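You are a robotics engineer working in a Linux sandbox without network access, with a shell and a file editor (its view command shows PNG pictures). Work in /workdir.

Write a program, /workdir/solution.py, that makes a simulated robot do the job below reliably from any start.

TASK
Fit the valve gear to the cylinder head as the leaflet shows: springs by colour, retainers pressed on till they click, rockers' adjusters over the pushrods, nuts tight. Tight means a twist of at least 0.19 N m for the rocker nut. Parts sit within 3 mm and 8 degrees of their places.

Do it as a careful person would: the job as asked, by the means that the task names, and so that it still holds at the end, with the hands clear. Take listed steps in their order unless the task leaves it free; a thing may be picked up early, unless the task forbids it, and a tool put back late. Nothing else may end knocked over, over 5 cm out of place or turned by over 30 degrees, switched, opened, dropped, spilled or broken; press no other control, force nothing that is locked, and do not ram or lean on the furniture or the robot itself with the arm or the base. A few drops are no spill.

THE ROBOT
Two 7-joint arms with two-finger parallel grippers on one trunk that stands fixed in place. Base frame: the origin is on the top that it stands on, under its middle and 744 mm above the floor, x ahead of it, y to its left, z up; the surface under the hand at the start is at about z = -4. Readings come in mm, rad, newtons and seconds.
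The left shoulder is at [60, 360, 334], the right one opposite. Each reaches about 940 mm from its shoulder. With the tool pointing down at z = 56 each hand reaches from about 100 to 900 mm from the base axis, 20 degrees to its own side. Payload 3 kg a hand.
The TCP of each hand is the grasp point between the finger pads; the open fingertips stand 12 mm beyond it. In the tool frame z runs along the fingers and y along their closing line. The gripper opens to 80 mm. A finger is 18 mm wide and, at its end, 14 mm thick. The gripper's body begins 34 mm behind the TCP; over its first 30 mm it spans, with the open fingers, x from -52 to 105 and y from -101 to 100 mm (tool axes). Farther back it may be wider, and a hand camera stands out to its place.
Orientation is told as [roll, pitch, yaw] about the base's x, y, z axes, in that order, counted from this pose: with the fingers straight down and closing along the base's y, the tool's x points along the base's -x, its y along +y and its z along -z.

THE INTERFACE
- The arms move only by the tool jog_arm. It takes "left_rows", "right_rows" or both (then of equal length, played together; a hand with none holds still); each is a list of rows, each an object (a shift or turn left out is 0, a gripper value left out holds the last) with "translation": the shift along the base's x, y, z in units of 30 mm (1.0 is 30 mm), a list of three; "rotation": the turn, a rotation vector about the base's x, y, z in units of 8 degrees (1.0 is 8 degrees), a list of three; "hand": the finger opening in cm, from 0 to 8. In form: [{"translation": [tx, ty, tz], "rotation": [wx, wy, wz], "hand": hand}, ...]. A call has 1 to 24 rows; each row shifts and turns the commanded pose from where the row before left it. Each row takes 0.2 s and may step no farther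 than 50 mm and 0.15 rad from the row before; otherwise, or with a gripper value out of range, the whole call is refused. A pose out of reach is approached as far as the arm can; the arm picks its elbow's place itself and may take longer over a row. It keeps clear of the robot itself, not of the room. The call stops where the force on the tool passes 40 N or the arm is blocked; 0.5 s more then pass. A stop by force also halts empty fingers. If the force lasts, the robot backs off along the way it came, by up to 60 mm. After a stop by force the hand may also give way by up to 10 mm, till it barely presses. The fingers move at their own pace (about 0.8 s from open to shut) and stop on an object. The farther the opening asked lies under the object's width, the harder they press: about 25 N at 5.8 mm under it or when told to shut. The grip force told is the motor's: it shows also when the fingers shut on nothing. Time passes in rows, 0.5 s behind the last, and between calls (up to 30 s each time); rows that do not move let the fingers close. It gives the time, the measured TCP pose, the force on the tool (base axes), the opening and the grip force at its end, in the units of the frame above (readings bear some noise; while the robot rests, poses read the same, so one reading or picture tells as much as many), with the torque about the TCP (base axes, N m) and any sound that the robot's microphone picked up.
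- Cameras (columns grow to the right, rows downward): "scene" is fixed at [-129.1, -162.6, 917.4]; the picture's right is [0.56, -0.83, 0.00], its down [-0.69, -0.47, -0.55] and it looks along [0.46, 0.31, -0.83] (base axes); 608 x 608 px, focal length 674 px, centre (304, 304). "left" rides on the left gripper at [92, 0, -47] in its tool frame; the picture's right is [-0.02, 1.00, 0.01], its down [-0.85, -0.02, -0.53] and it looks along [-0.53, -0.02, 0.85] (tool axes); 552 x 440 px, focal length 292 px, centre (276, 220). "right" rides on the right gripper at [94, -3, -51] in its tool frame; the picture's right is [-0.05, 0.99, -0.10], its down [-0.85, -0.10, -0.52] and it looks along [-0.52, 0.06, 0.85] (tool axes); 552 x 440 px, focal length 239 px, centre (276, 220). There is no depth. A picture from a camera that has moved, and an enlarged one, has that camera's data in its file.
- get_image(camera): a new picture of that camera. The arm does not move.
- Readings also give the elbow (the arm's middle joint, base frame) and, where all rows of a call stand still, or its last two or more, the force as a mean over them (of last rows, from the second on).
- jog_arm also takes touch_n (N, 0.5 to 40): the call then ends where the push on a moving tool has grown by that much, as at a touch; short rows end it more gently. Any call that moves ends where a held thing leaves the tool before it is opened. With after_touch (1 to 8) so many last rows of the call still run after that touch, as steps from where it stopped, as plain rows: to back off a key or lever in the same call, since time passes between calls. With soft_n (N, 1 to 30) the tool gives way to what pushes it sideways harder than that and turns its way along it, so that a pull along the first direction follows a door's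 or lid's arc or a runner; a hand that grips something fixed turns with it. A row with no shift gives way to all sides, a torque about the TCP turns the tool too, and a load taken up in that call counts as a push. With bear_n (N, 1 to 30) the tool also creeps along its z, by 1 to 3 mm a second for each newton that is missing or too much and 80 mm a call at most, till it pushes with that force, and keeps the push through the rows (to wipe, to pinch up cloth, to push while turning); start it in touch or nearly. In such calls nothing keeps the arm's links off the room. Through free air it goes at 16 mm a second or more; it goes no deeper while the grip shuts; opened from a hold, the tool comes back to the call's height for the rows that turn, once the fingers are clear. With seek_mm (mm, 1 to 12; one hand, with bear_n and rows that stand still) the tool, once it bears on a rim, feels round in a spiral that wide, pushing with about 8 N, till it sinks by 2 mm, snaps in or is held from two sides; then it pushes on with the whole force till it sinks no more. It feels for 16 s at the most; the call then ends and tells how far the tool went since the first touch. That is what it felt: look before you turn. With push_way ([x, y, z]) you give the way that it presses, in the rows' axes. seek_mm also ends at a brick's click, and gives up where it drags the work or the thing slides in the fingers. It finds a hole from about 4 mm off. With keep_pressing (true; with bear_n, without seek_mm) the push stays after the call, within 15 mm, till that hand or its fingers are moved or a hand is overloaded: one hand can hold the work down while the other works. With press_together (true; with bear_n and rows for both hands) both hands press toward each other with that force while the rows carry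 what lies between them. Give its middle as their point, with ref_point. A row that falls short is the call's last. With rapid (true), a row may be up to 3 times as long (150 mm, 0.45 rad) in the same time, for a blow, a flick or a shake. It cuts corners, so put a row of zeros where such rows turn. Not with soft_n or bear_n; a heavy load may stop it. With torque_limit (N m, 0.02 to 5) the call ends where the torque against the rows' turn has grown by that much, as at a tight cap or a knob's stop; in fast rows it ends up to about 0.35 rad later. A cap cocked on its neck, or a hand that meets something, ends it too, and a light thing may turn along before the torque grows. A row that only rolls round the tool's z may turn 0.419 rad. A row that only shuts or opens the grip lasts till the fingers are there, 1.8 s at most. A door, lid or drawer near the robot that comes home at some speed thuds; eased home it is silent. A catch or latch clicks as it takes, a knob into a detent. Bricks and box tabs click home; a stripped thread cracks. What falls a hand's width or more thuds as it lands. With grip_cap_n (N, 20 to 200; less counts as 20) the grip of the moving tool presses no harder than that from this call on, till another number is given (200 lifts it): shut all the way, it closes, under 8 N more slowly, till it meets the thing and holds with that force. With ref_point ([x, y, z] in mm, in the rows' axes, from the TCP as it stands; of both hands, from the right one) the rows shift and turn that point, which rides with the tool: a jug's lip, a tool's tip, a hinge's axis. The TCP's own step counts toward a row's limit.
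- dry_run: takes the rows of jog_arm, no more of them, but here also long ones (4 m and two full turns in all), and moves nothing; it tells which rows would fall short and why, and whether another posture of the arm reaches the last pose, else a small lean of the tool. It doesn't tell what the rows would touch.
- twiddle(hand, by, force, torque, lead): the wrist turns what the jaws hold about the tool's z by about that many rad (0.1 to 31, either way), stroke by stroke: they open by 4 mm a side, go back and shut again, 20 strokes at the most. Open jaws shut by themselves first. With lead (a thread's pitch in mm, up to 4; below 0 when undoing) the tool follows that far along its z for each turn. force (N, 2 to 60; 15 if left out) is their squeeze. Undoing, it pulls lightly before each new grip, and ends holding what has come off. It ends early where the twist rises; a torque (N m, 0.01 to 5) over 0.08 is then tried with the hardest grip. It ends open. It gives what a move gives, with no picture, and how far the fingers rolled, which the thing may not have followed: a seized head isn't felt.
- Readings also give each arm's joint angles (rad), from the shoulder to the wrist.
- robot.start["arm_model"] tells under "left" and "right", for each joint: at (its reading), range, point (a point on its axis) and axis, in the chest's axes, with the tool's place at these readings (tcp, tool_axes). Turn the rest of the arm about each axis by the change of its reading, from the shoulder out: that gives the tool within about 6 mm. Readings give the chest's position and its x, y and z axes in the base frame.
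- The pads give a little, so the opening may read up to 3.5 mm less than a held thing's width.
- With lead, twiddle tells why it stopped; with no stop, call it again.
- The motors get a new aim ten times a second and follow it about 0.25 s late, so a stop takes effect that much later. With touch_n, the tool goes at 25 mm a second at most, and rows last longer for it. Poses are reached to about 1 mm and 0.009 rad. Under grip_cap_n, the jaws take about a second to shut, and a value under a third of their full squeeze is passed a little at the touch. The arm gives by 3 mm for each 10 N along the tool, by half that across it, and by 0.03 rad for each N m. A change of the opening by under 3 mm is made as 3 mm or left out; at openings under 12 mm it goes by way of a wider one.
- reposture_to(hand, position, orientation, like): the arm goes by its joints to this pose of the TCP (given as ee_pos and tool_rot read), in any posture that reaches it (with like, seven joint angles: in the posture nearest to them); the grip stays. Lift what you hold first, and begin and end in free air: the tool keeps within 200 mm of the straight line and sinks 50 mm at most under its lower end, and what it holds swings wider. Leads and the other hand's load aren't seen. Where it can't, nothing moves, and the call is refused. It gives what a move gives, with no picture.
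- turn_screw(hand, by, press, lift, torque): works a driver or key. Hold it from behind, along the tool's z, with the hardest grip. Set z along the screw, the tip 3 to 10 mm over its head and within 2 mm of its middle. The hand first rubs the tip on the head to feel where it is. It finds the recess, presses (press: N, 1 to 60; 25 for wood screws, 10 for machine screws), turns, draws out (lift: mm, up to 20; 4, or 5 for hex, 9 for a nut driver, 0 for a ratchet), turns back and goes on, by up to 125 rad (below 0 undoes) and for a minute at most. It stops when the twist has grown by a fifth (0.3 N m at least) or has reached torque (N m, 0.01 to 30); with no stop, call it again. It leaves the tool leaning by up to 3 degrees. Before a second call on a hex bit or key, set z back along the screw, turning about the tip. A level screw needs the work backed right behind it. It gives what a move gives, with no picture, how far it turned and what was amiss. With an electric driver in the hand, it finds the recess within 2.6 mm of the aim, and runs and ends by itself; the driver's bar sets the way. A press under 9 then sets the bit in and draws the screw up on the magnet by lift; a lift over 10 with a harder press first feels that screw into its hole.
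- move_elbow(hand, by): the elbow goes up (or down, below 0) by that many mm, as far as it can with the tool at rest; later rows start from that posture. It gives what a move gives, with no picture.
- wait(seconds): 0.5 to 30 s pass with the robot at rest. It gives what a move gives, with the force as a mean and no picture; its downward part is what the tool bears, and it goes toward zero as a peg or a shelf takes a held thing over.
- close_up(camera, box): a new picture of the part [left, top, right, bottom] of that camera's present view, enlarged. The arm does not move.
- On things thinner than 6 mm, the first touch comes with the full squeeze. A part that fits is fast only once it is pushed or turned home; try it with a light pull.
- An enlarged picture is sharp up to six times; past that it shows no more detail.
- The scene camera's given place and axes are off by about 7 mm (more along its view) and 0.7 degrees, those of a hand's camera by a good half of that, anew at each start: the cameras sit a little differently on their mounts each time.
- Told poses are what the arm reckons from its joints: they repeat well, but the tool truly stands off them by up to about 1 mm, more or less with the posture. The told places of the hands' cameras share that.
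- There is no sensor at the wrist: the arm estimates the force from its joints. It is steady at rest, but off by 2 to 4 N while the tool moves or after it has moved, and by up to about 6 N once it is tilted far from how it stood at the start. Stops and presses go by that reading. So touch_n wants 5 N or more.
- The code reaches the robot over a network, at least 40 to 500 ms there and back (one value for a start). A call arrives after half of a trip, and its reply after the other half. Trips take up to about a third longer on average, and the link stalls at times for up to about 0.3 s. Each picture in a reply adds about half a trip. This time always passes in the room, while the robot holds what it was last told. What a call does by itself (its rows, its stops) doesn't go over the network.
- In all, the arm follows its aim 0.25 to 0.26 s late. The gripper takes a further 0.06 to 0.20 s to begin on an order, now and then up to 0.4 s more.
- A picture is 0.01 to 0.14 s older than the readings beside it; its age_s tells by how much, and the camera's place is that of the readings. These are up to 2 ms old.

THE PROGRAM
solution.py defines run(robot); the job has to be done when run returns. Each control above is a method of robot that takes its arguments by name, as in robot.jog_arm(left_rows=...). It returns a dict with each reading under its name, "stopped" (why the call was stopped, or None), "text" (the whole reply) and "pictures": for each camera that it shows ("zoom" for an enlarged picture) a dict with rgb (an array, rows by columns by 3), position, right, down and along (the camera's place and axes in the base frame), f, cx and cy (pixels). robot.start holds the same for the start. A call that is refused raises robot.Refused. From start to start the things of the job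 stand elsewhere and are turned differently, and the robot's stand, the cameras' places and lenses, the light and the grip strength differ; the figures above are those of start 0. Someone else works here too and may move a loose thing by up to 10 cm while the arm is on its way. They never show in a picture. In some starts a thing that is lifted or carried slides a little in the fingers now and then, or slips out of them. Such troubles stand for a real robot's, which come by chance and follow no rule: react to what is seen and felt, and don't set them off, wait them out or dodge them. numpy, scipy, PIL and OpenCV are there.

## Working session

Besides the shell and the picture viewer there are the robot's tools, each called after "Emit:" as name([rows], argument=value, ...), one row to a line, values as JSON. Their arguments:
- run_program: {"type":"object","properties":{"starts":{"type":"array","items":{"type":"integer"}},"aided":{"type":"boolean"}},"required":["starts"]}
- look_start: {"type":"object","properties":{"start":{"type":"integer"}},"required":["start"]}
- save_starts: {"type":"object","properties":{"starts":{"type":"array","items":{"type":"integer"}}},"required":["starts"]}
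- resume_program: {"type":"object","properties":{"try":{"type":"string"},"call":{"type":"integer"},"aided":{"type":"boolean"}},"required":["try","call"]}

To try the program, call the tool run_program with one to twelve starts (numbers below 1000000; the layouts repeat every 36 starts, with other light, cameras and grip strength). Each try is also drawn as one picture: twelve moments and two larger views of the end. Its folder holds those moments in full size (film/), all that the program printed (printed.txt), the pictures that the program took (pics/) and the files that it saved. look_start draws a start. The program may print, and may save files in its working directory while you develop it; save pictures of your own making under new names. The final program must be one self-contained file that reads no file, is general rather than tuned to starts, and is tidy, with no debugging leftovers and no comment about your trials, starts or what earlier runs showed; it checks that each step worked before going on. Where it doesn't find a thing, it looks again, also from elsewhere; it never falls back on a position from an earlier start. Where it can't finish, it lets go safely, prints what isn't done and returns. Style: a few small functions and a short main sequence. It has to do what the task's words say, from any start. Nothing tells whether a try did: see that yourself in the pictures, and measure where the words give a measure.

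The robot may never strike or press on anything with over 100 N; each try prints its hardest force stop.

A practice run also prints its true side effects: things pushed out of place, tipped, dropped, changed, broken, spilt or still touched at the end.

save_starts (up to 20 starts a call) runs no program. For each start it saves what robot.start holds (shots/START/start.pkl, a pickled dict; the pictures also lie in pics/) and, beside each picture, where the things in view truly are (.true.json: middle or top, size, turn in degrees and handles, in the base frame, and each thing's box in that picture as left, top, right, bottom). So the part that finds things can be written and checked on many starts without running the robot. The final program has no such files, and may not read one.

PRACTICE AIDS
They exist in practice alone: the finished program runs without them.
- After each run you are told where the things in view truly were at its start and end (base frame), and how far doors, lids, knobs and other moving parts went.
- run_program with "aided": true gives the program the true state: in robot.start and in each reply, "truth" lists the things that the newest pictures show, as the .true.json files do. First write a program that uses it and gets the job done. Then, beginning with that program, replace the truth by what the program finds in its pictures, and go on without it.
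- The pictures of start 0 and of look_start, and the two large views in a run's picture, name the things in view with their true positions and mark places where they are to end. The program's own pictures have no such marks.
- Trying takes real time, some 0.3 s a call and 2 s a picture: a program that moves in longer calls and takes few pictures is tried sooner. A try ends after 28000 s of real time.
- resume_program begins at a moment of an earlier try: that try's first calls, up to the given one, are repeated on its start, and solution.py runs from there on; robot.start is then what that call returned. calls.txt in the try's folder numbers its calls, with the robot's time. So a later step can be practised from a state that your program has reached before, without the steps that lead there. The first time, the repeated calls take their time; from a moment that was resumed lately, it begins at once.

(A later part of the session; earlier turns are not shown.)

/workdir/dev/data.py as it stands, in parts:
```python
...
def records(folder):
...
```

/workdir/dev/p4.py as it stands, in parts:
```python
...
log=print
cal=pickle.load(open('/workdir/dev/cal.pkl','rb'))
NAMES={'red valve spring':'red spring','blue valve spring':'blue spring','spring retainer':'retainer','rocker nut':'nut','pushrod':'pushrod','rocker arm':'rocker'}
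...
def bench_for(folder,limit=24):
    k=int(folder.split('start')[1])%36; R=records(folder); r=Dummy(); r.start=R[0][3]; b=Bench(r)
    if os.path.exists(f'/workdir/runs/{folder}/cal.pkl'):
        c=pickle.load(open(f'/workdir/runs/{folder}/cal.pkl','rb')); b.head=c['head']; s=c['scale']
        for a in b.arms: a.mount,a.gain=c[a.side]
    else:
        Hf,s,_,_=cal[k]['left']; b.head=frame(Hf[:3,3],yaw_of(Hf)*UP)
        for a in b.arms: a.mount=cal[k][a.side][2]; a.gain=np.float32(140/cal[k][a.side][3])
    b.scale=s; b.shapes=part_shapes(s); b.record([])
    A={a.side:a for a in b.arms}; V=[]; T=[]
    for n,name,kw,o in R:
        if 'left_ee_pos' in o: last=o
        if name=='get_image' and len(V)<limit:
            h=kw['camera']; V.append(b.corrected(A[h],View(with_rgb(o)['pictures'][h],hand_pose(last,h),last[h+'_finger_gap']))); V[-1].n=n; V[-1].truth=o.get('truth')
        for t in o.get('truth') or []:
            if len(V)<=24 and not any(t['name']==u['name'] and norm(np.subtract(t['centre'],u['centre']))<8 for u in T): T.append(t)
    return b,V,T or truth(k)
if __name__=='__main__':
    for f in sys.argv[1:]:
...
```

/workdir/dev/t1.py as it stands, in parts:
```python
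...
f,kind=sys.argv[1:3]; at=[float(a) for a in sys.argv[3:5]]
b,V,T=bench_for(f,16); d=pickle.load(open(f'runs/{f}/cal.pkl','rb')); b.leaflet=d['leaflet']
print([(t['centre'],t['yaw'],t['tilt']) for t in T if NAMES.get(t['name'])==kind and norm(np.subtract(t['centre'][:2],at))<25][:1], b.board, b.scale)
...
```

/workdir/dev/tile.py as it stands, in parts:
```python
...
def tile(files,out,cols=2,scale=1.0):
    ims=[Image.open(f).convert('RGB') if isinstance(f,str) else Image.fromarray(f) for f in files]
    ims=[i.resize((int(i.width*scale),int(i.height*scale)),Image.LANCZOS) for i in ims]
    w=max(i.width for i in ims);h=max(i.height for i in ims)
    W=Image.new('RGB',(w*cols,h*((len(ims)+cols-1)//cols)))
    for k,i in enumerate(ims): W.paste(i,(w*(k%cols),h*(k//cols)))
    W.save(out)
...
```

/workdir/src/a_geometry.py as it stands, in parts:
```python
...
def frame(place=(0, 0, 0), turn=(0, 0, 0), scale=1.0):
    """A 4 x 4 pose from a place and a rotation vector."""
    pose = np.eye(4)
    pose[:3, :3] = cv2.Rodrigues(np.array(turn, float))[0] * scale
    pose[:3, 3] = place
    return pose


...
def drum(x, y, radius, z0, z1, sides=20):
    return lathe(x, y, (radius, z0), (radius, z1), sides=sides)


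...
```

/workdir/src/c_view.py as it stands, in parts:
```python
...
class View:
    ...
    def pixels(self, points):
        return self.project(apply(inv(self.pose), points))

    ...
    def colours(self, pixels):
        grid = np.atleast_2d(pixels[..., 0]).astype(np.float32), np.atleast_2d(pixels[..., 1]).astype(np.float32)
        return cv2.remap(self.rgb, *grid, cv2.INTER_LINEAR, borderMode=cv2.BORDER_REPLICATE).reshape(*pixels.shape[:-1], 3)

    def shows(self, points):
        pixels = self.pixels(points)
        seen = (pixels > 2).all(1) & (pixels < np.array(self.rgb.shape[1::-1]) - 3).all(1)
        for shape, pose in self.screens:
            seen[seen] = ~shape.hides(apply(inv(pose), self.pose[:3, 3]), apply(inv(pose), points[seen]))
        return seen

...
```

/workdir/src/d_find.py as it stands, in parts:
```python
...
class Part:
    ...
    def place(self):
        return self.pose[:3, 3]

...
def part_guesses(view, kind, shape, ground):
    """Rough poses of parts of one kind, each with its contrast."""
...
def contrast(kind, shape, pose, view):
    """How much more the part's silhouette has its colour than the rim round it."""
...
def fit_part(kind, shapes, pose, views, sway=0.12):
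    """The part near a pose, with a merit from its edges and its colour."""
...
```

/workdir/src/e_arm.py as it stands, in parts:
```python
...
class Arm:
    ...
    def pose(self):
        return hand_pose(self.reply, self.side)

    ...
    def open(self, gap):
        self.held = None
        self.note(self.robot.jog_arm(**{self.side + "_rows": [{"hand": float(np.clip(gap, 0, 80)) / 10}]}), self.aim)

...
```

```bash
cd /workdir && export OMP_NUM_THREADS=1 OPENBLAS_NUM_THREADS=1 && grep -l "leant\|PRINT" runs/029*/log.txt runs/030*/log.txt; cat > dev/t5.py <<'E'
from p4 import *
from scipy.stats import theilslopes
RUNS=[f.split('/')[-2] for f in sorted(glob.glob('/workdir/runs/0[23]*/cal.pkl')) if f.split('/')[-2][:3] in('025','027','028','029','030')]
def all_truth(f):
    T=[];k=0
    for n,name,kw,o in records(f):
        k+=name=='get_image'
        if k>24: break
        for t in o.get('truth') or []:
            if not any(t['name']==u['name'] and norm(np.subtract(t['centre'],u['centre']))<8 for u in T): T.append(t)
    return T
def compare(L,T):
    used=[];out=[]
    for t in T:
        if t['name'] in NAMES:
            m=[p for p in L if p.kind==NAMES[t['name']] and norm((p.place-t['centre'])[:2])<6]; used+=m
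            tilt=t['tilt'] if NAMES[t['name']] in('rocker','nut') else min(t['tilt'],180-t['tilt'])
            if not m or abs(np.degrees(m[0].lean)-tilt)>14: out.append(f"BAD {NAMES[t['name']]} {t['centre']} {t['tilt']} {[(round(np.degrees(p.lean)),round(float(p.merit),2)) for p in m]}")
    for p in L:
        if p not in used and (sum(NAMES.get(t['name'])==p.kind for t in T)>=(2 if 'spring' in p.kind else 4) or p.lean>.1 or p.merit<.5): out.append(f'EXTRA {p.kind} {p.place.round()} {p.lean:.2f} {p.merit:.2f}')
    return out
if __name__=='__main__':
  for f in RUNS:
    d=pickle.load(open(f'runs/{f}/cal.pkl','rb')); L=[Part(*p) for p in d['loose']]; P=d['leaflet']
    ys=np.unique(P[:,1]); xs=[P[P[:,1]==y,0].min() for y in ys]; m,c=theilslopes(xs,ys,method='joint')[:2]
    print(f[:3],f[9:],len(L),''.join(c[0] for c in d['colours']),f'yaw {-np.degrees(np.arctan(m)):.0f} foot {c*np.cos(np.arctan(m)):.0f} y {ys[0]:.0f}..{ys[-1]:.0f}',*compare(L,all_truth(f)))
E
python3 dev/t5.py
```

```text
025 36 19 rbbr yaw -0 foot 510 y -780..460
025 38 20 rbbr yaw -0 foot 575 y -780..770
025 39 20 rbbr yaw -7 foot 478 y -720..770
027 1 20 rbbr yaw -0 foot 500 y -780..770
027 10 20 rbbr yaw 4 foot 474 y -780..770 BAD retainer [118.0, 491.0, 2.0] 0 [] EXTRA nut [ 228. -305.    9.] 1.56 0.59 EXTRA retainer [122. 485.   9.] 1.49 0.43
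027 13 19 rbbr yaw -2 foot 569 y -780..770 BAD rocker [165.0, -269.0, 1.0] 173 []
027 2 20 rbbr yaw -0 foot 530 y -780..470 EXTRA nut [ 287. -269.   11.] 1.52 0.43
027 27 19 rbbr yaw -0 foot 530 y -780..770 BAD rocker [175.0, -52.0, 8.0] 0 []
027 7 20 rbbr yaw 3 foot 521 y -780..510 BAD rocker [213.0, -86.0, 12.0] 46 [(28, 0.55)]
028 40 19 rbbr yaw -0 foot 490 y -670..770 BAD retainer [250.0, 520.0, 2.0] 0 [] BAD nut [214.0, -73.0, 17.0] 0 [] EXTRA retainer [158. 423.  15.] 1.21 0.59
028 41 20 rbbr yaw -0 foot 520 y -500..240
028 44 20 rbbr yaw -0 foot 520 y -330..770
028 46 20 rbbr yaw -0 foot 605 y -780..770 BAD retainer [118.0, 491.0, 2.0] 0 [(36, 0.68)] EXTRA nut [ 228. -306.   10.] 1.56 0.60
028 47 20 rbbr yaw -0 foot 490 y -780..350
028 48 20 rbbr yaw -4 foot 504 y -720..310 BAD retainer [283.0, 339.0, 7.0] 0 [] EXTRA retainer [ 155. -427.    5.] 1.22 0.56 EXTRA retainer [156. 436.   9.] 1.22 0.53
028 49 20 rbbr yaw -0 foot 470 y -580..680
028 50 19 rbbr yaw -0 foot 550 y -780..520 EXTRA retainer [206. 248.  10.] 0.82 0.72
028 51 20 rbbr yaw 2 foot 603 y -780..770
028 52 20 rbbr yaw 5 foot 516 y -780..350 BAD retainer [138.0, 456.0, -2.0] 0 [] EXTRA retainer [ 158. -287.   13.] 1.24 0.55
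029 42 20 rbbr yaw 4 foot 564 y -330..770
029 45 20 rbbr yaw -0 foot 570 y -380..760
029 53 20 rbbr yaw 5 foot 521 y -350..770 BAD retainer [147.0, 199.0, 4.0] 180 [] EXTRA retainer [ 159. -279.   17.] 1.22 0.46
029 54 20 rbbr yaw -3 foot 515 y -780..760 BAD retainer [229.0, 532.0, 0.0] 0 [(19, 0.73)]
029 55 20 rbbr yaw -0 foot 540 y -780..210
029 56 20 rbbr yaw -0 foot 520 y -780..200
029 57 20 rbbr yaw -6 foot 568 y -780..770
029 58 20 rbbr yaw 11 foot 521 y -310..770
029 59 20 rbbr yaw -5 foot 523 y -360..770 BAD rocker [268.0, -492.0, 22.0] 0 [(162, 0.51)] BAD retainer [108.0, 134.0, 4.0] 0 [(27, 0.66)] EXTRA nut [ 325. -542.    7.] 0.00 0.47
029 60 19 rbbr yaw -0 foot 510 y -780..350 BAD rocker [498.0, -283.0, 16.0] 30 [] BAD retainer [161.0, 255.0, 3.0] 0 [(26, 0.59)]
030 61 20 rbbr yaw -5 foot 531 y -780..460 EXTRA nut [ 209. -152.    7.] 0.00 0.44
030 62 20 rbbr yaw 2 foot 532 y -350..720
030 64 20 rbbr yaw -2 foot 556 y -780..750 EXTRA nut [ 205. -189.   13.] 0.00 0.49 EXTRA nut [ 200. -235.   13.] 0.00 0.42
030 65 20 rbbr yaw 4 foot 488 y -780..750 BAD retainer [263.0, 354.0, 9.0] 0 [] EXTRA retainer [ 155. -374.    5.] 1.23 0.54
030 66 20 rbbr yaw 5 foot 469 y -420..770
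030 67 20 rbbr yaw 4 foot 522 y -420..770 EXTRA retainer [308. -41.  11.] 0.21 0.66 EXTRA retainer [275.  29.  13.] 0.17 0.66
030 68 19 rbbr yaw -4 foot 568 y -780..770 EXTRA nut [173. 371.  15.] 1.24 0.49
030 69 20 rbbr yaw -1 foot 578 y -780..720 EXTRA nut [ 296. -454.   12.] 0.17 0.74
030 70 20 rbbr yaw 4 foot 544 y -300..770
030 71 20 rbbr yaw -5 foot 526 y -780..290 BAD retainer [175.0, 296.0, -1.0] 0 [(61, 0.57)]
```

```bash
cd /workdir && export OMP_NUM_THREADS=1 OPENBLAS_NUM_THREADS=1 && cat > dev/t6.py <<'E'
from p4 import *
C=[('028_start40','retainer',250,520,2),('028_start40','nut',214,-73,17),('028_start40','retainer',158,423,15),('028_start48','retainer',283,339,7),('028_start52','retainer',138,456,-2),('029_start53','retainer',147,199,4),('030_start65','retainer',263,354,9),('028_start46','retainer',118,491,2),('028_start50','retainer',206,248,10),('029_start59','rocker',268,-492,22),('029_start60','rocker',498,-283,16),('030_start71','retainer',175,296,-1),('030_start68','nut',173,371,15),('030_start64','nut',200,-235,13),('029_start59','nut',325,-542,7),('030_start61','nut',209,-152,7)]
ims=[]
for f,kind,*at in C:
    b,V,T=bench_for(f,16); at=np.array(at,float); sh=b.shapes[kind]
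    vs=[v for v in sorted(V,key=lambda v:norm(v.pose[:3,3]-at)) if v.shows(at[None])[0]][:4]
    G=[c for v in vs for c,p in part_guesses(v,kind,sh,b.board-3) if norm((p[:3,3]-at)[:2])<12]
    p=fit_part(kind,b.shapes,frame(at),V,0); r,g,bb=np.log((np.median(vs[0].colours(vs[0].pixels(drum(*at[:2],8.5,at[2]+4,at[2]+4))),0)+10)/150)
    print(f[9:],kind,at,'guess',np.array(sorted(G)[::-1][:3]),'merit',round(p.merit,2),'con',np.array([contrast(kind,sh,p.pose,v) for v in p.views]),np.array([r-g,g-bb,(r+g+bb)/3]))
    for v in vs[:1]+vs[2:3]:
        ims.append(cv2.resize(np.uint8(np.clip(cv2.getRectSubPix(v.rgb,(80,80),tuple(map(float,v.pixels(at)))),0,255)),None,fx=2,fy=2))
tile(ims,'view/t.png',8)
E
python3 dev/t6.py
```

```text
40 retainer [250. 520.   2.] guess [0.67 0.66 0.66] merit 0.82 con [0.67 0.63 0.6  0.55] [-0.04 -0.12 -0.35]
40 nut [214. -73.  17.] guess [0.53 0.53 0.52] merit 0.46 con [0.03 0.52 0.08 0.12] [-0.05  0.27  0.25]
40 retainer [158. 423.  15.] guess [0.47 0.42] merit 0.12 con [0.14 0.16 0.31 0.45] [-0.03 -0.1  -0.34]
48 retainer [283. 339.   7.] guess [0.75 0.74 0.73] merit 0.48 con [0.73 0.7  0.72 0.72] [-0.04 -0.11 -0.26]
52 retainer [138. 456.  -2.] guess [0.42 0.41 0.39] merit 0.53 con [0.28 0.39 0.31 0.31] [-0.01 -0.1  -0.55]
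53 retainer [147. 199.   4.] guess [0.71 0.63 0.63] merit 0.7 con [0.64 0.65 0.58 0.58] [-0.05 -0.15  0.04]
65 retainer [263. 354.   9.] guess [0.73 0.73 0.7 ] merit 0.53 con [0.65 0.69 0.66 0.68] [-0.08 -0.15 -0.19]
46 retainer [118. 491.   2.] guess [0.6  0.58 0.48] merit 0.74 con [0.51 0.49 0.5  0.41] [-0.01 -0.11 -0.43]
50 retainer [206. 248.  10.] guess [0.56 0.51 0.49] merit 0.4 con [0.41 0.4  0.37 0.25] [ 0.03 -0.   -0.63]
59 rocker [ 268. -492.   22.] guess [0.62 0.61 0.6 ] merit 0.14 con [0.38 0.39 0.39 0.41] [ 0.01  0.01 -0.16]
60 rocker [ 498. -283.   16.] guess [0.57 0.56 0.56] merit 0.18 con [0.31 0.36 0.4  0.52] [ 0.05  0.09 -0.68]
71 retainer [175. 296.  -1.] guess [0.61 0.61 0.6 ] merit 0.77 con [0.49 0.51 0.5  0.38] [-0.02 -0.11 -0.59]
68 nut [173. 371.  15.] guess [0.44 0.39 0.39] merit 0.16 con [0.34 0.26 0.39 0.36] [ 0.14  0.66 -0.45]
64 nut [ 200. -235.   13.] guess [0.48 0.47] merit 0.42 con [-0.02 -0.15  0.45  0.24] [-0.02  0.31  0.21]
59 nut [ 325. -542.    7.] guess [0.39 0.39 0.37] merit 0.47 con [0.41 0.39 0.29 0.27] [ 0.23  0.69 -0.33]
61 nut [ 209. -152.    7.] guess [0.48 0.48 0.43] merit 0.44 con [0.06 0.53 0.12 0.04] [-0.05  0.18  0.36]
```

View /workdir/view/t.png

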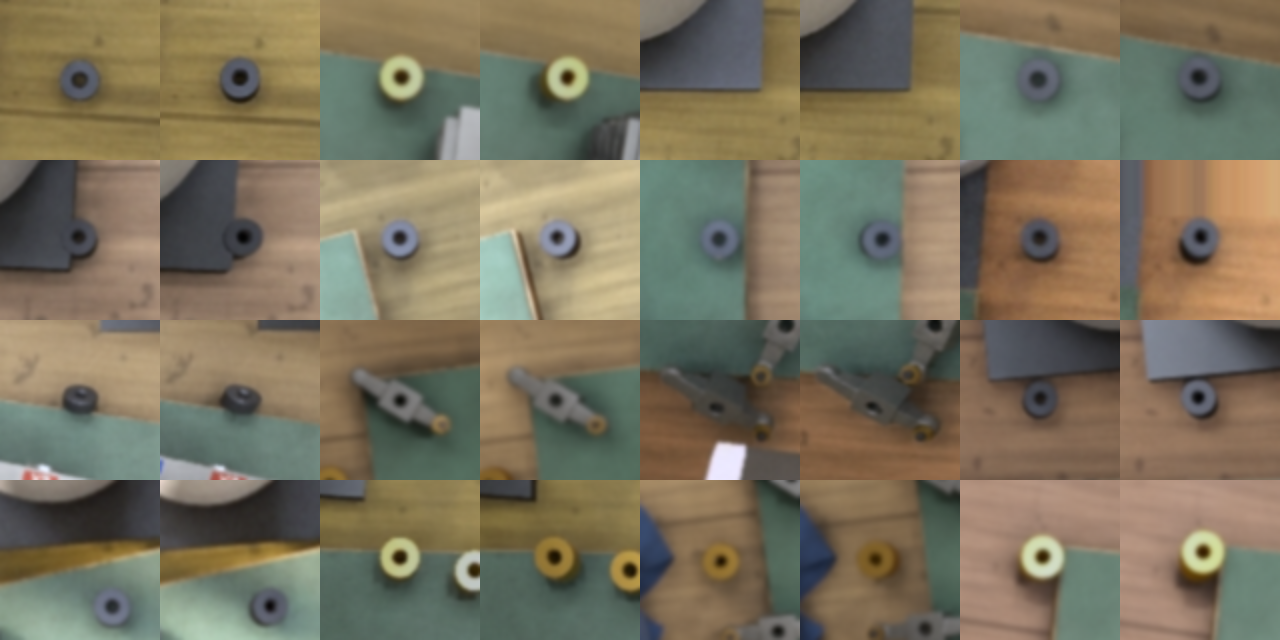

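```bash
cd /workdir && wc -l src/* dev/*.py && cat src/a_geometry.py src/b_parts.py src/c_view.py
```

```text
   130 src/a_geometry.py
    68 src/b_parts.py
   120 src/c_view.py
   195 src/d_find.py
   140 src/e_arm.py
   216 src/f_bench.py
   234 src/g_plan.py
   334 src/h_work.py
    37 dev/base.py
    30 dev/c1.py
   117 dev/core.py
    47 dev/data.py
    52 dev/dims.py
    21 dev/e1.py
    38 dev/e10.py
    21 dev/e10h.py
    18 dev/e11.py
     8 dev/e12.py
     9 dev/e13.py
    33 dev/e2.py
    31 dev/e3.py
    27 dev/e4.py
    47 dev/e5.py
    32 dev/e6.py
    47 dev/e7.py
    23 dev/e8.py
    18 dev/e9.py
     9 dev/ed.py
    26 dev/g1.py
     8 dev/h0.py
    39 dev/h1.py
    30 dev/h2.py
    31 dev/h2b.py
    21 dev/h3.py
    11 dev/l1.py
    19 dev/l2.py
    17 dev/m1.py
    12 dev/m2.py
    18 dev/m3.py
    44 dev/m4.py
    28 dev/mk.py
    13 dev/p0.py
    17 dev/p1.py
    22 dev/p2.py
     8 dev/p3.py
    34 dev/p4.py
    10 dev/p5.py
     6 dev/q.py
    32 dev/s1.py
    29 dev/s2.py
    13 dev/t1.py
    14 dev/t2.py
     8 dev/t3.py
    13 dev/t4.py
    26 dev/t5.py
    12 dev/t6.py
    11 dev/tile.py
    74 dev/wrap.py
  2748 total
"""Fits the valve gear to the cylinder head: springs, retainers, pushrods, rockers and nuts.

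Models of the head and the parts are fitted to the edges in the hand cameras' pictures. A part that
lies badly, or that the other arm has to fit, is first stood up on a free spot of the mat.
"""
import contextlib
import copy
import heapq
import itertools

import cv2
import numpy as np
from numpy.linalg import inv, norm
from scipy import ndimage
from scipy.spatial import ConvexHull, cKDTree
from scipy.spatial.transform import Rotation

# ---------------------------------------------------------------- geometry

UP = np.array([0.0, 0.0, 1.0])


def frame(place=(0, 0, 0), turn=(0, 0, 0), scale=1.0):
    """A 4 x 4 pose from a place and a rotation vector."""
    pose = np.eye(4)
    pose[:3, :3] = cv2.Rodrigues(np.array(turn, float))[0] * scale
    pose[:3, 3] = place
    return pose


def turned(x=0.0, y=0.0, z=0.0):
    return frame(turn=(x, y, z))


def shifted(x=0.0, y=0.0, z=0.0):
    return frame((x, y, z))


def apply(pose, points):
    return np.asarray(points, float) @ pose[:3, :3].T + pose[:3, 3]


def unit(vector):
    return vector / norm(vector)


def distance(a, b):
    return norm(a[:3, 3] - b[:3, 3])


def turn_between(a, b):
    return Rotation.from_matrix(b[:3, :3] @ a[:3, :3].T).as_rotvec()


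def yaw_of(pose):
    return np.arctan2(pose[1, 0] - pose[0, 1], pose[0, 0] + pose[1, 1])


def blend(a, b, share):
    pose = frame(turn=share * turn_between(a, b)) @ a
    pose[:3, 3] = a[:3, 3] + share * (b[:3, 3] - a[:3, 3])
    return pose


def paced(poses, step):
    """Even steps along a chain of poses, none longer than step or than a row may turn."""
    lengths = [max(distance(a, b) / step, norm(turn_between(a, b)) / 0.13, 1e-6) for a, b in zip(poses, poses[1:])]
    marks = np.r_[0, np.cumsum(lengths)]
    shares = np.interp(np.linspace(0, marks[-1], int(marks[-1]) + 2)[1:-1], marks, np.arange(len(poses)))
    return [blend(poses[int(s)], poses[int(s) + 1], s % 1) for s in shares] + [poses[-1]]


def box(x0, x1, y0, y1, z0, z1):
    return np.array(list(itertools.product((x0, x1), (y0, y1), (z0, z1))), float)


def lathe(x, y, *profile, sides=20):
    """The corners of an upright turned solid, from (radius, height) pairs."""
    a = np.arange(sides) * 2 * np.pi / sides
    return np.vstack([np.c_[x + 1.01 * r * np.sin(a), y + 1.01 * r * np.cos(a), z + 0 * a] for r, z in profile])


def drum(x, y, radius, z0, z1, sides=20):
    return lathe(x, y, (radius, z0), (radius, z1), sides=sides)


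class Shape:
    """A union of convex solids, with points strung along their edges."""

    def __init__(self, solids, spacing, floor=-np.inf):
        self.solids, self.corners, self.planes, rows = solids, np.vstack(solids), [], []
        for corners in solids:
            hull = ConvexHull(corners)
            normals = hull.equations[:, :3]
            self.planes.append(np.unique(hull.equations.round(5), axis=0))
            for i, k in np.ndindex(hull.neighbors.shape):
                j = hull.neighbors[i, k]
                if i < j and normals[i] @ normals[j] < 0.9999:
                    a, b = corners[np.delete(hull.simplices[i], k)]
                    count = int(norm(b - a) / spacing + 0.7)
                    rows += [(a + (n + 0.5) / count * (b - a), (b - a) / norm(b - a), normals[i], normals[j])
                             for n in range(count)]
        self.points, self.tangents, self.left, self.right = np.array(
            [row for row in rows if row[0][2] > floor]).transpose(1, 0, 2)
        self.sharp = (self.left * self.right).sum(1) < 0.8
        self.middles = np.array([solid.mean(0) for solid in solids])
        self.radii = np.array([norm(solid - solid.mean(0), axis=1).max() for solid in solids])

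    def hides(self, eye, points):
        """Which of the points the shape hides from the eye."""
        hidden = np.zeros(len(points), bool)
        rays, middles = points - eye, self.middles - eye
        lengths = norm(rays, axis=1)
        end = 1 - 0.6 / lengths
        aside = (middles ** 2).sum(1) - (middles @ rays.T / lengths).max(1, initial=0) ** 2
        for planes in itertools.compress(self.planes, aside < self.radii ** 2):
            slope = planes[:, :3] @ rays.T + 1e-9
            cut = -(planes[:, :3] @ eye + planes[:, 3])[:, None] / slope
            enter, leave = np.where(slope < 0, cut, 0).max(0), np.where(slope > 0, cut, 2).min(0)
            hidden |= (enter < leave - 1e-4) & (enter < end)
        return hidden

    def edges(self, eye):
        """The indices of the points on the creases and outlines that the eye sees."""
        rays = eye - self.points
        a, b = (rays * self.left).sum(1) > 0, (rays * self.right).sum(1) > 0
        index = np.flatnonzero((a != b) | (self.sharp & a & b))
        return index[~self.hides(eye, self.points[index])]


# ---------------------------------------------------------------- the parts, in nominal mm
# The head's origin is the middle of its deck: x along the studs, y toward the pushrods.
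# A part's origin is its middle, z up as it is fitted; a rocker's adjuster lies at +y.

STATIONS = (-78, -26, 26, 78)
SPAN = 32
LABEL_Y = -51.6
DECK = 46
BOARD = 11.5


def head_solids():
    solids = [box(-115.5, 115.5, -57.7, 57.7, -DECK, 0), box(-122.8, 122.8, -52, 64.8, -5.8, -3.3)]
    for x in STATIONS:
        solids += [box(x - 13.5, x + 13.5, -11.8, 11.8, 0, 40), drum(x, 0, 4, 40, 69),
                   box(x - 13.5, x - 10.6, -11.8, 11.8, 40, 43.2), box(x + 10.6, x + 13.5, -11.8, 11.8, 40, 43.2),
                   drum(x, -SPAN, 3.5, 5, 45), lathe(x, -SPAN, (7.6, 0), (7.6, 8.4), (5.8, 11.3)),
                   drum(x, SPAN, 6.5, -0.1, 0.02), box(x - 10.8, x + 10.8, -56.1, -47.2, -0.1, 0.1)]
    return solids


def rocker_solids():
    solids = [box(-10, 10, -12, 12, -9, 9), drum(0, 0, 4.5, -9.02, 9.02),
              lathe(0, -SPAN, (5.4, -2.6), (6.9, -0.6), (6.9, 4.3), (5.4, 6.3)),
              lathe(0, SPAN, (5.1, -2.3), (6.1, -0.8), (6.1, 5.6), (5.1, 7.1)),
              drum(0, SPAN, 5.9, 7.1, 11.1, sides=6), drum(0, SPAN, 2.9, 11.1, 14.3, sides=10)]
    return solids + [np.vstack([box(-5.7, 5.7, 11.9 * s, 12 * s, -4, 7.5), box(-4.3, 4.3, 29 * s, 29.1 * s, -0.7, 5.6)])
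                     for s in (-1, 1)]


SPRING = [drum(0, 0, 12, -17, 17), drum(0, 0, 8.4, -17.02, 17.02)]
SOLIDS = {
    "red spring": SPRING,
    "blue spring": SPRING,
    "retainer": [drum(0, 0, 12.5, -4.5, 4.5), drum(0, 0, 5, -4.52, 4.52)],
    "pushrod": [lathe(0, 0, (5, -33), (6, -32), (6, 32), (5, 33))],
    "rocker": rocker_solids(),
    "nut": [drum(0, 0, 12.5, -3, 9), drum(0, 0, 8, -9, -3), drum(0, 0, 5, -9.02, 9.02)],
}
# A standing pushrod's sides mirror what is round them, so it is known by its top.
ROD_TOP = lathe(0, 0, (6, 24), (6, 32), (5, 33))
# Per step: the seat's y and z on the head, how far above it the part comes free, and how far it may rest when let go.
STEPS = {"spring": (-SPAN, 17, 46, 2.5), "retainer": (-SPAN, 38.5, 12, 4), "pushrod": (SPAN, 11, 22, 2.5),
         "rocker": (0, 49, 30, 2), "nut": (0, 67, 12, 8.5)}
# How far above an upright part's middle the fingertips hold it.
HOLD = {"red spring": 6, "blue spring": 6, "retainer": -2.5, "pushrod": 18, "rocker": -3, "nut": -0.5}
# The lean from which a part that is let go still comes to stand.
RIGHTING = {"red spring": 0.42, "blue spring": 0.42, "retainer": 0.8, "pushrod": 0.06, "rocker": 0.65, "nut": 0.45}
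# Mean and spread of log red/green, log green/blue and log brightness, against the grey of the deck.
TINTS = {
    "red spring": ((0.72, 0.06, -0.4), (0.2, 0.14, 0.6)),
    "blue spring": ((-0.38, -0.5, -0.4), (0.14, 0.15, 0.6)),
    "retainer": ((-0.04, -0.1, -0.5), (0.05, 0.08, 0.5)),
    "pushrod": ((0.02, 0.06, -0.1), (0.05, 0.08, 0.4)),
    "rocker": ((0.01, 0.04, -0.22), (0.05, 0.08, 0.52)),
    "nut": ((0.17, 0.72, -0.1), (0.1, 0.22, 0.6)),
    "paper": ((0.0, 0.02, 0.3), (0.06, 0.09, 0.3)),
    "red cloth": ((0.65, 0.12, -0.3), (0.16, 0.1, 0.7)),
    "blue cloth": ((-0.24, -0.33, -0.6), (0.09, 0.11, 0.7)),
    "mat": ((-0.19, 0.1, -0.25), (0.05, 0.07, 0.5)),
}


def part_shapes(scale):
    shapes = {kind: Shape([scale * solid for solid in solids], 1.5) for kind, solids in SOLIDS.items()}
    return shapes | {"rod top": Shape([scale * ROD_TOP], 1.0, floor=24.2 * scale)}


# ---------------------------------------------------------------- pictures

def hand_pose(reading, side):
    """The TCP's pose with z up the gripper, y along the closing line and the camera at -x."""
    pose = frame(reading[side + "_ee_pos"])
    pose[:3, :3] = Rotation.from_euler("xyz", reading[side + "_tool_rot"]).as_matrix()
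    return pose


def finger_solids(gap):
    g = gap / 2
    return [solid * (1, s, 1) for s in (-1, 1) for solid in (
        box(-10.5, 10.5, g - 1, g + 15.5, -13.5, 8),
        np.vstack([box(-11, 11, g + 7, g + 16, 6, 7), box(-12, 12, g + 9, g + 26, 24, 35)]))]


class View:
    """A hand camera's picture, with the shapes that stand in its way."""

    def __init__(self, picture, hand, gap):
        self.rgb = cv2.GaussianBlur(picture["rgb"].astype(np.float32), (0, 0), 0.7)
        self.focal, self.centre = picture["f"], np.array([picture["cx"], picture["cy"]]) - 0.5
        self.pose = frame(picture["position"])
        self.pose[:3, :3] = Rotation.from_matrix(np.c_[picture["right"], picture["down"], picture["along"]]).as_matrix()
        self.hand, self.screens = hand, [(Shape(finger_solids(gap), 30), hand)]
        self.unhanded = self.clear()

    def but(self, **changes):
        view = copy.copy(self)
        vars(view).update(changes)
        return view

    def project(self, points):
        return self.centre + self.focal * points[..., :2] / np.maximum(points[..., 2:], 1)

    def pixels(self, points):
        return self.project(apply(inv(self.pose), points))

    def on_level(self, pixels, z):
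        rays = np.c_[(np.reshape(pixels, (-1, 2)) - self.centre) / self.focal, np.ones(len(pixels))] @ self.pose[:3, :3].T
        return self.pose[:3, 3] + rays * (z - self.pose[2, 3]) / np.minimum(rays[:, 2:], -0.05)

    def colours(self, pixels):
        grid = np.atleast_2d(pixels[..., 0]).astype(np.float32), np.atleast_2d(pixels[..., 1]).astype(np.float32)
        return cv2.remap(self.rgb, *grid, cv2.INTER_LINEAR, borderMode=cv2.BORDER_REPLICATE).reshape(*pixels.shape[:-1], 3)

    def shows(self, points):
        pixels = self.pixels(points)
        seen = (pixels > 2).all(1) & (pixels < np.array(self.rgb.shape[1::-1]) - 3).all(1)
        for shape, pose in self.screens:
            seen[seen] = ~shape.hides(apply(inv(pose), self.pose[:3, 3]), apply(inv(pose), points[seen]))
        return seen

    def clear(self):
        """A mask of the pixels that none of the screens covers."""
        mask = np.ones(self.rgb.shape[:2], np.uint8)
        for shape, pose in self.screens:
            for solid in shape.solids:
                cv2.fillConvexPoly(mask, cv2.convexHull(np.int32(self.pixels(apply(pose, solid)).round())), 0)
        return mask

    def outline(self, shape, pose):
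        """The shape's edge points in sight and their directions, in its own frame."""
        index = shape.edges(apply(inv(pose), self.pose[:3, 3]))
        index = index[self.shows(apply(pose, shape.points[index]))]
        return shape.points[index], shape.tangents[index]

    def match(self, points, tangents, relative, reach):
        """The picture's nearest edges across an outline: their pixels, normals and strengths."""
        pixels = self.project(apply(relative, points))
        along = self.project(apply(relative, points + 0.1 * tangents)) - pixels
        along /= norm(along, axis=1, keepdims=True) + 1e-9
        normal = along[:, ::-1] * (1, -1)
        step = max(0.5, reach / 12)
        offsets = np.arange(-reach - 2 * step, reach + 2.01 * step, step)
        lines = pixels[:, None] + offsets[:, None] * normal[:, None]
        profile = sum(self.colours(lines + k * along[:, None]) for k in (-1.5, 0, 1.5)) / 3
        slope = norm(profile[:, 2:] - profile[:, :-2], axis=2) / (2 * step) / (profile.mean((1, 2)) + 25)[:, None]
        a, m, b = slope[:, :-2], slope[:, 1:-1], slope[:, 2:]
        merit = ((m >= a) & (m > b)) * m / (m + 0.1) * np.exp(-(offsets[2:-2] / reach) ** 2)
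        k = np.arange(len(pixels)), merit.argmax(1)
        shift = offsets[2 + k[1]] + step * np.clip(0.5 * (b[k] - a[k]) / (2 * m[k] - a[k] - b[k] + 1e-9), -1, 1)
        return pixels + shift[:, None] * normal, normal, (merit[k] > 0) * m[k] ** 2 / (m[k] ** 2 + 0.06 ** 2)


def adjust(sightings, spread, reaches):
    """Robust least squares for the x that lays each (shape, view, place), at place(x), on the view's edges."""
    spread = np.array(spread, float)
    x, support = np.zeros(len(spread)), 0.0
    for n, reach in enumerate(reaches):
        if n % 3 == 0:
            outlines = [(view, place, *view.outline(shape, place(x * spread))) for shape, view, place in sightings]
        rows, strengths = [], []
        for view, place, points, tangents in outlines:
            if len(points) > 8:
                poses = inv(view.pose) @ [place((x + dx) * spread) for dx in np.r_[[0 * x], 1e-3 * np.eye(len(x))]]
                target, normal, strength = view.match(points, tangents, poses[0], reach)
                rows.append([((view.project(apply(pose, points)) - target) * normal).sum(1) for pose in poses])
                strengths.append(strength)
        if not rows:
            return x * spread, 0.0
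        rows, strength = np.hstack(rows), np.concatenate(strengths)
        error, slopes, step = rows[0], (rows[1:] - rows[0]).T / 1e-3, 0 * x
        for _ in range(5):
            weight = strength / (1 + ((error + slopes @ step) / max(0.5, reach / 4)) ** 2) / reach ** 2
            step = -np.linalg.solve(slopes.T @ (slopes * weight[:, None]) + np.eye(len(x)), slopes.T @ (weight * error) + x)
        x += step
        support = np.mean(strength * np.exp(-(error + slopes @ step) ** 2))
    return x * spread, support


def fit(shape, pose, views, spread, reaches):
    """The pose, moved and turned about its own axes, that suits the views best, and its share of true edges."""
    def place(x):
        return pose @ frame(x[:3], x[3:])

    best, support = adjust([(shape, view, place) for view in views], spread, reaches)
    return place(best), support
```

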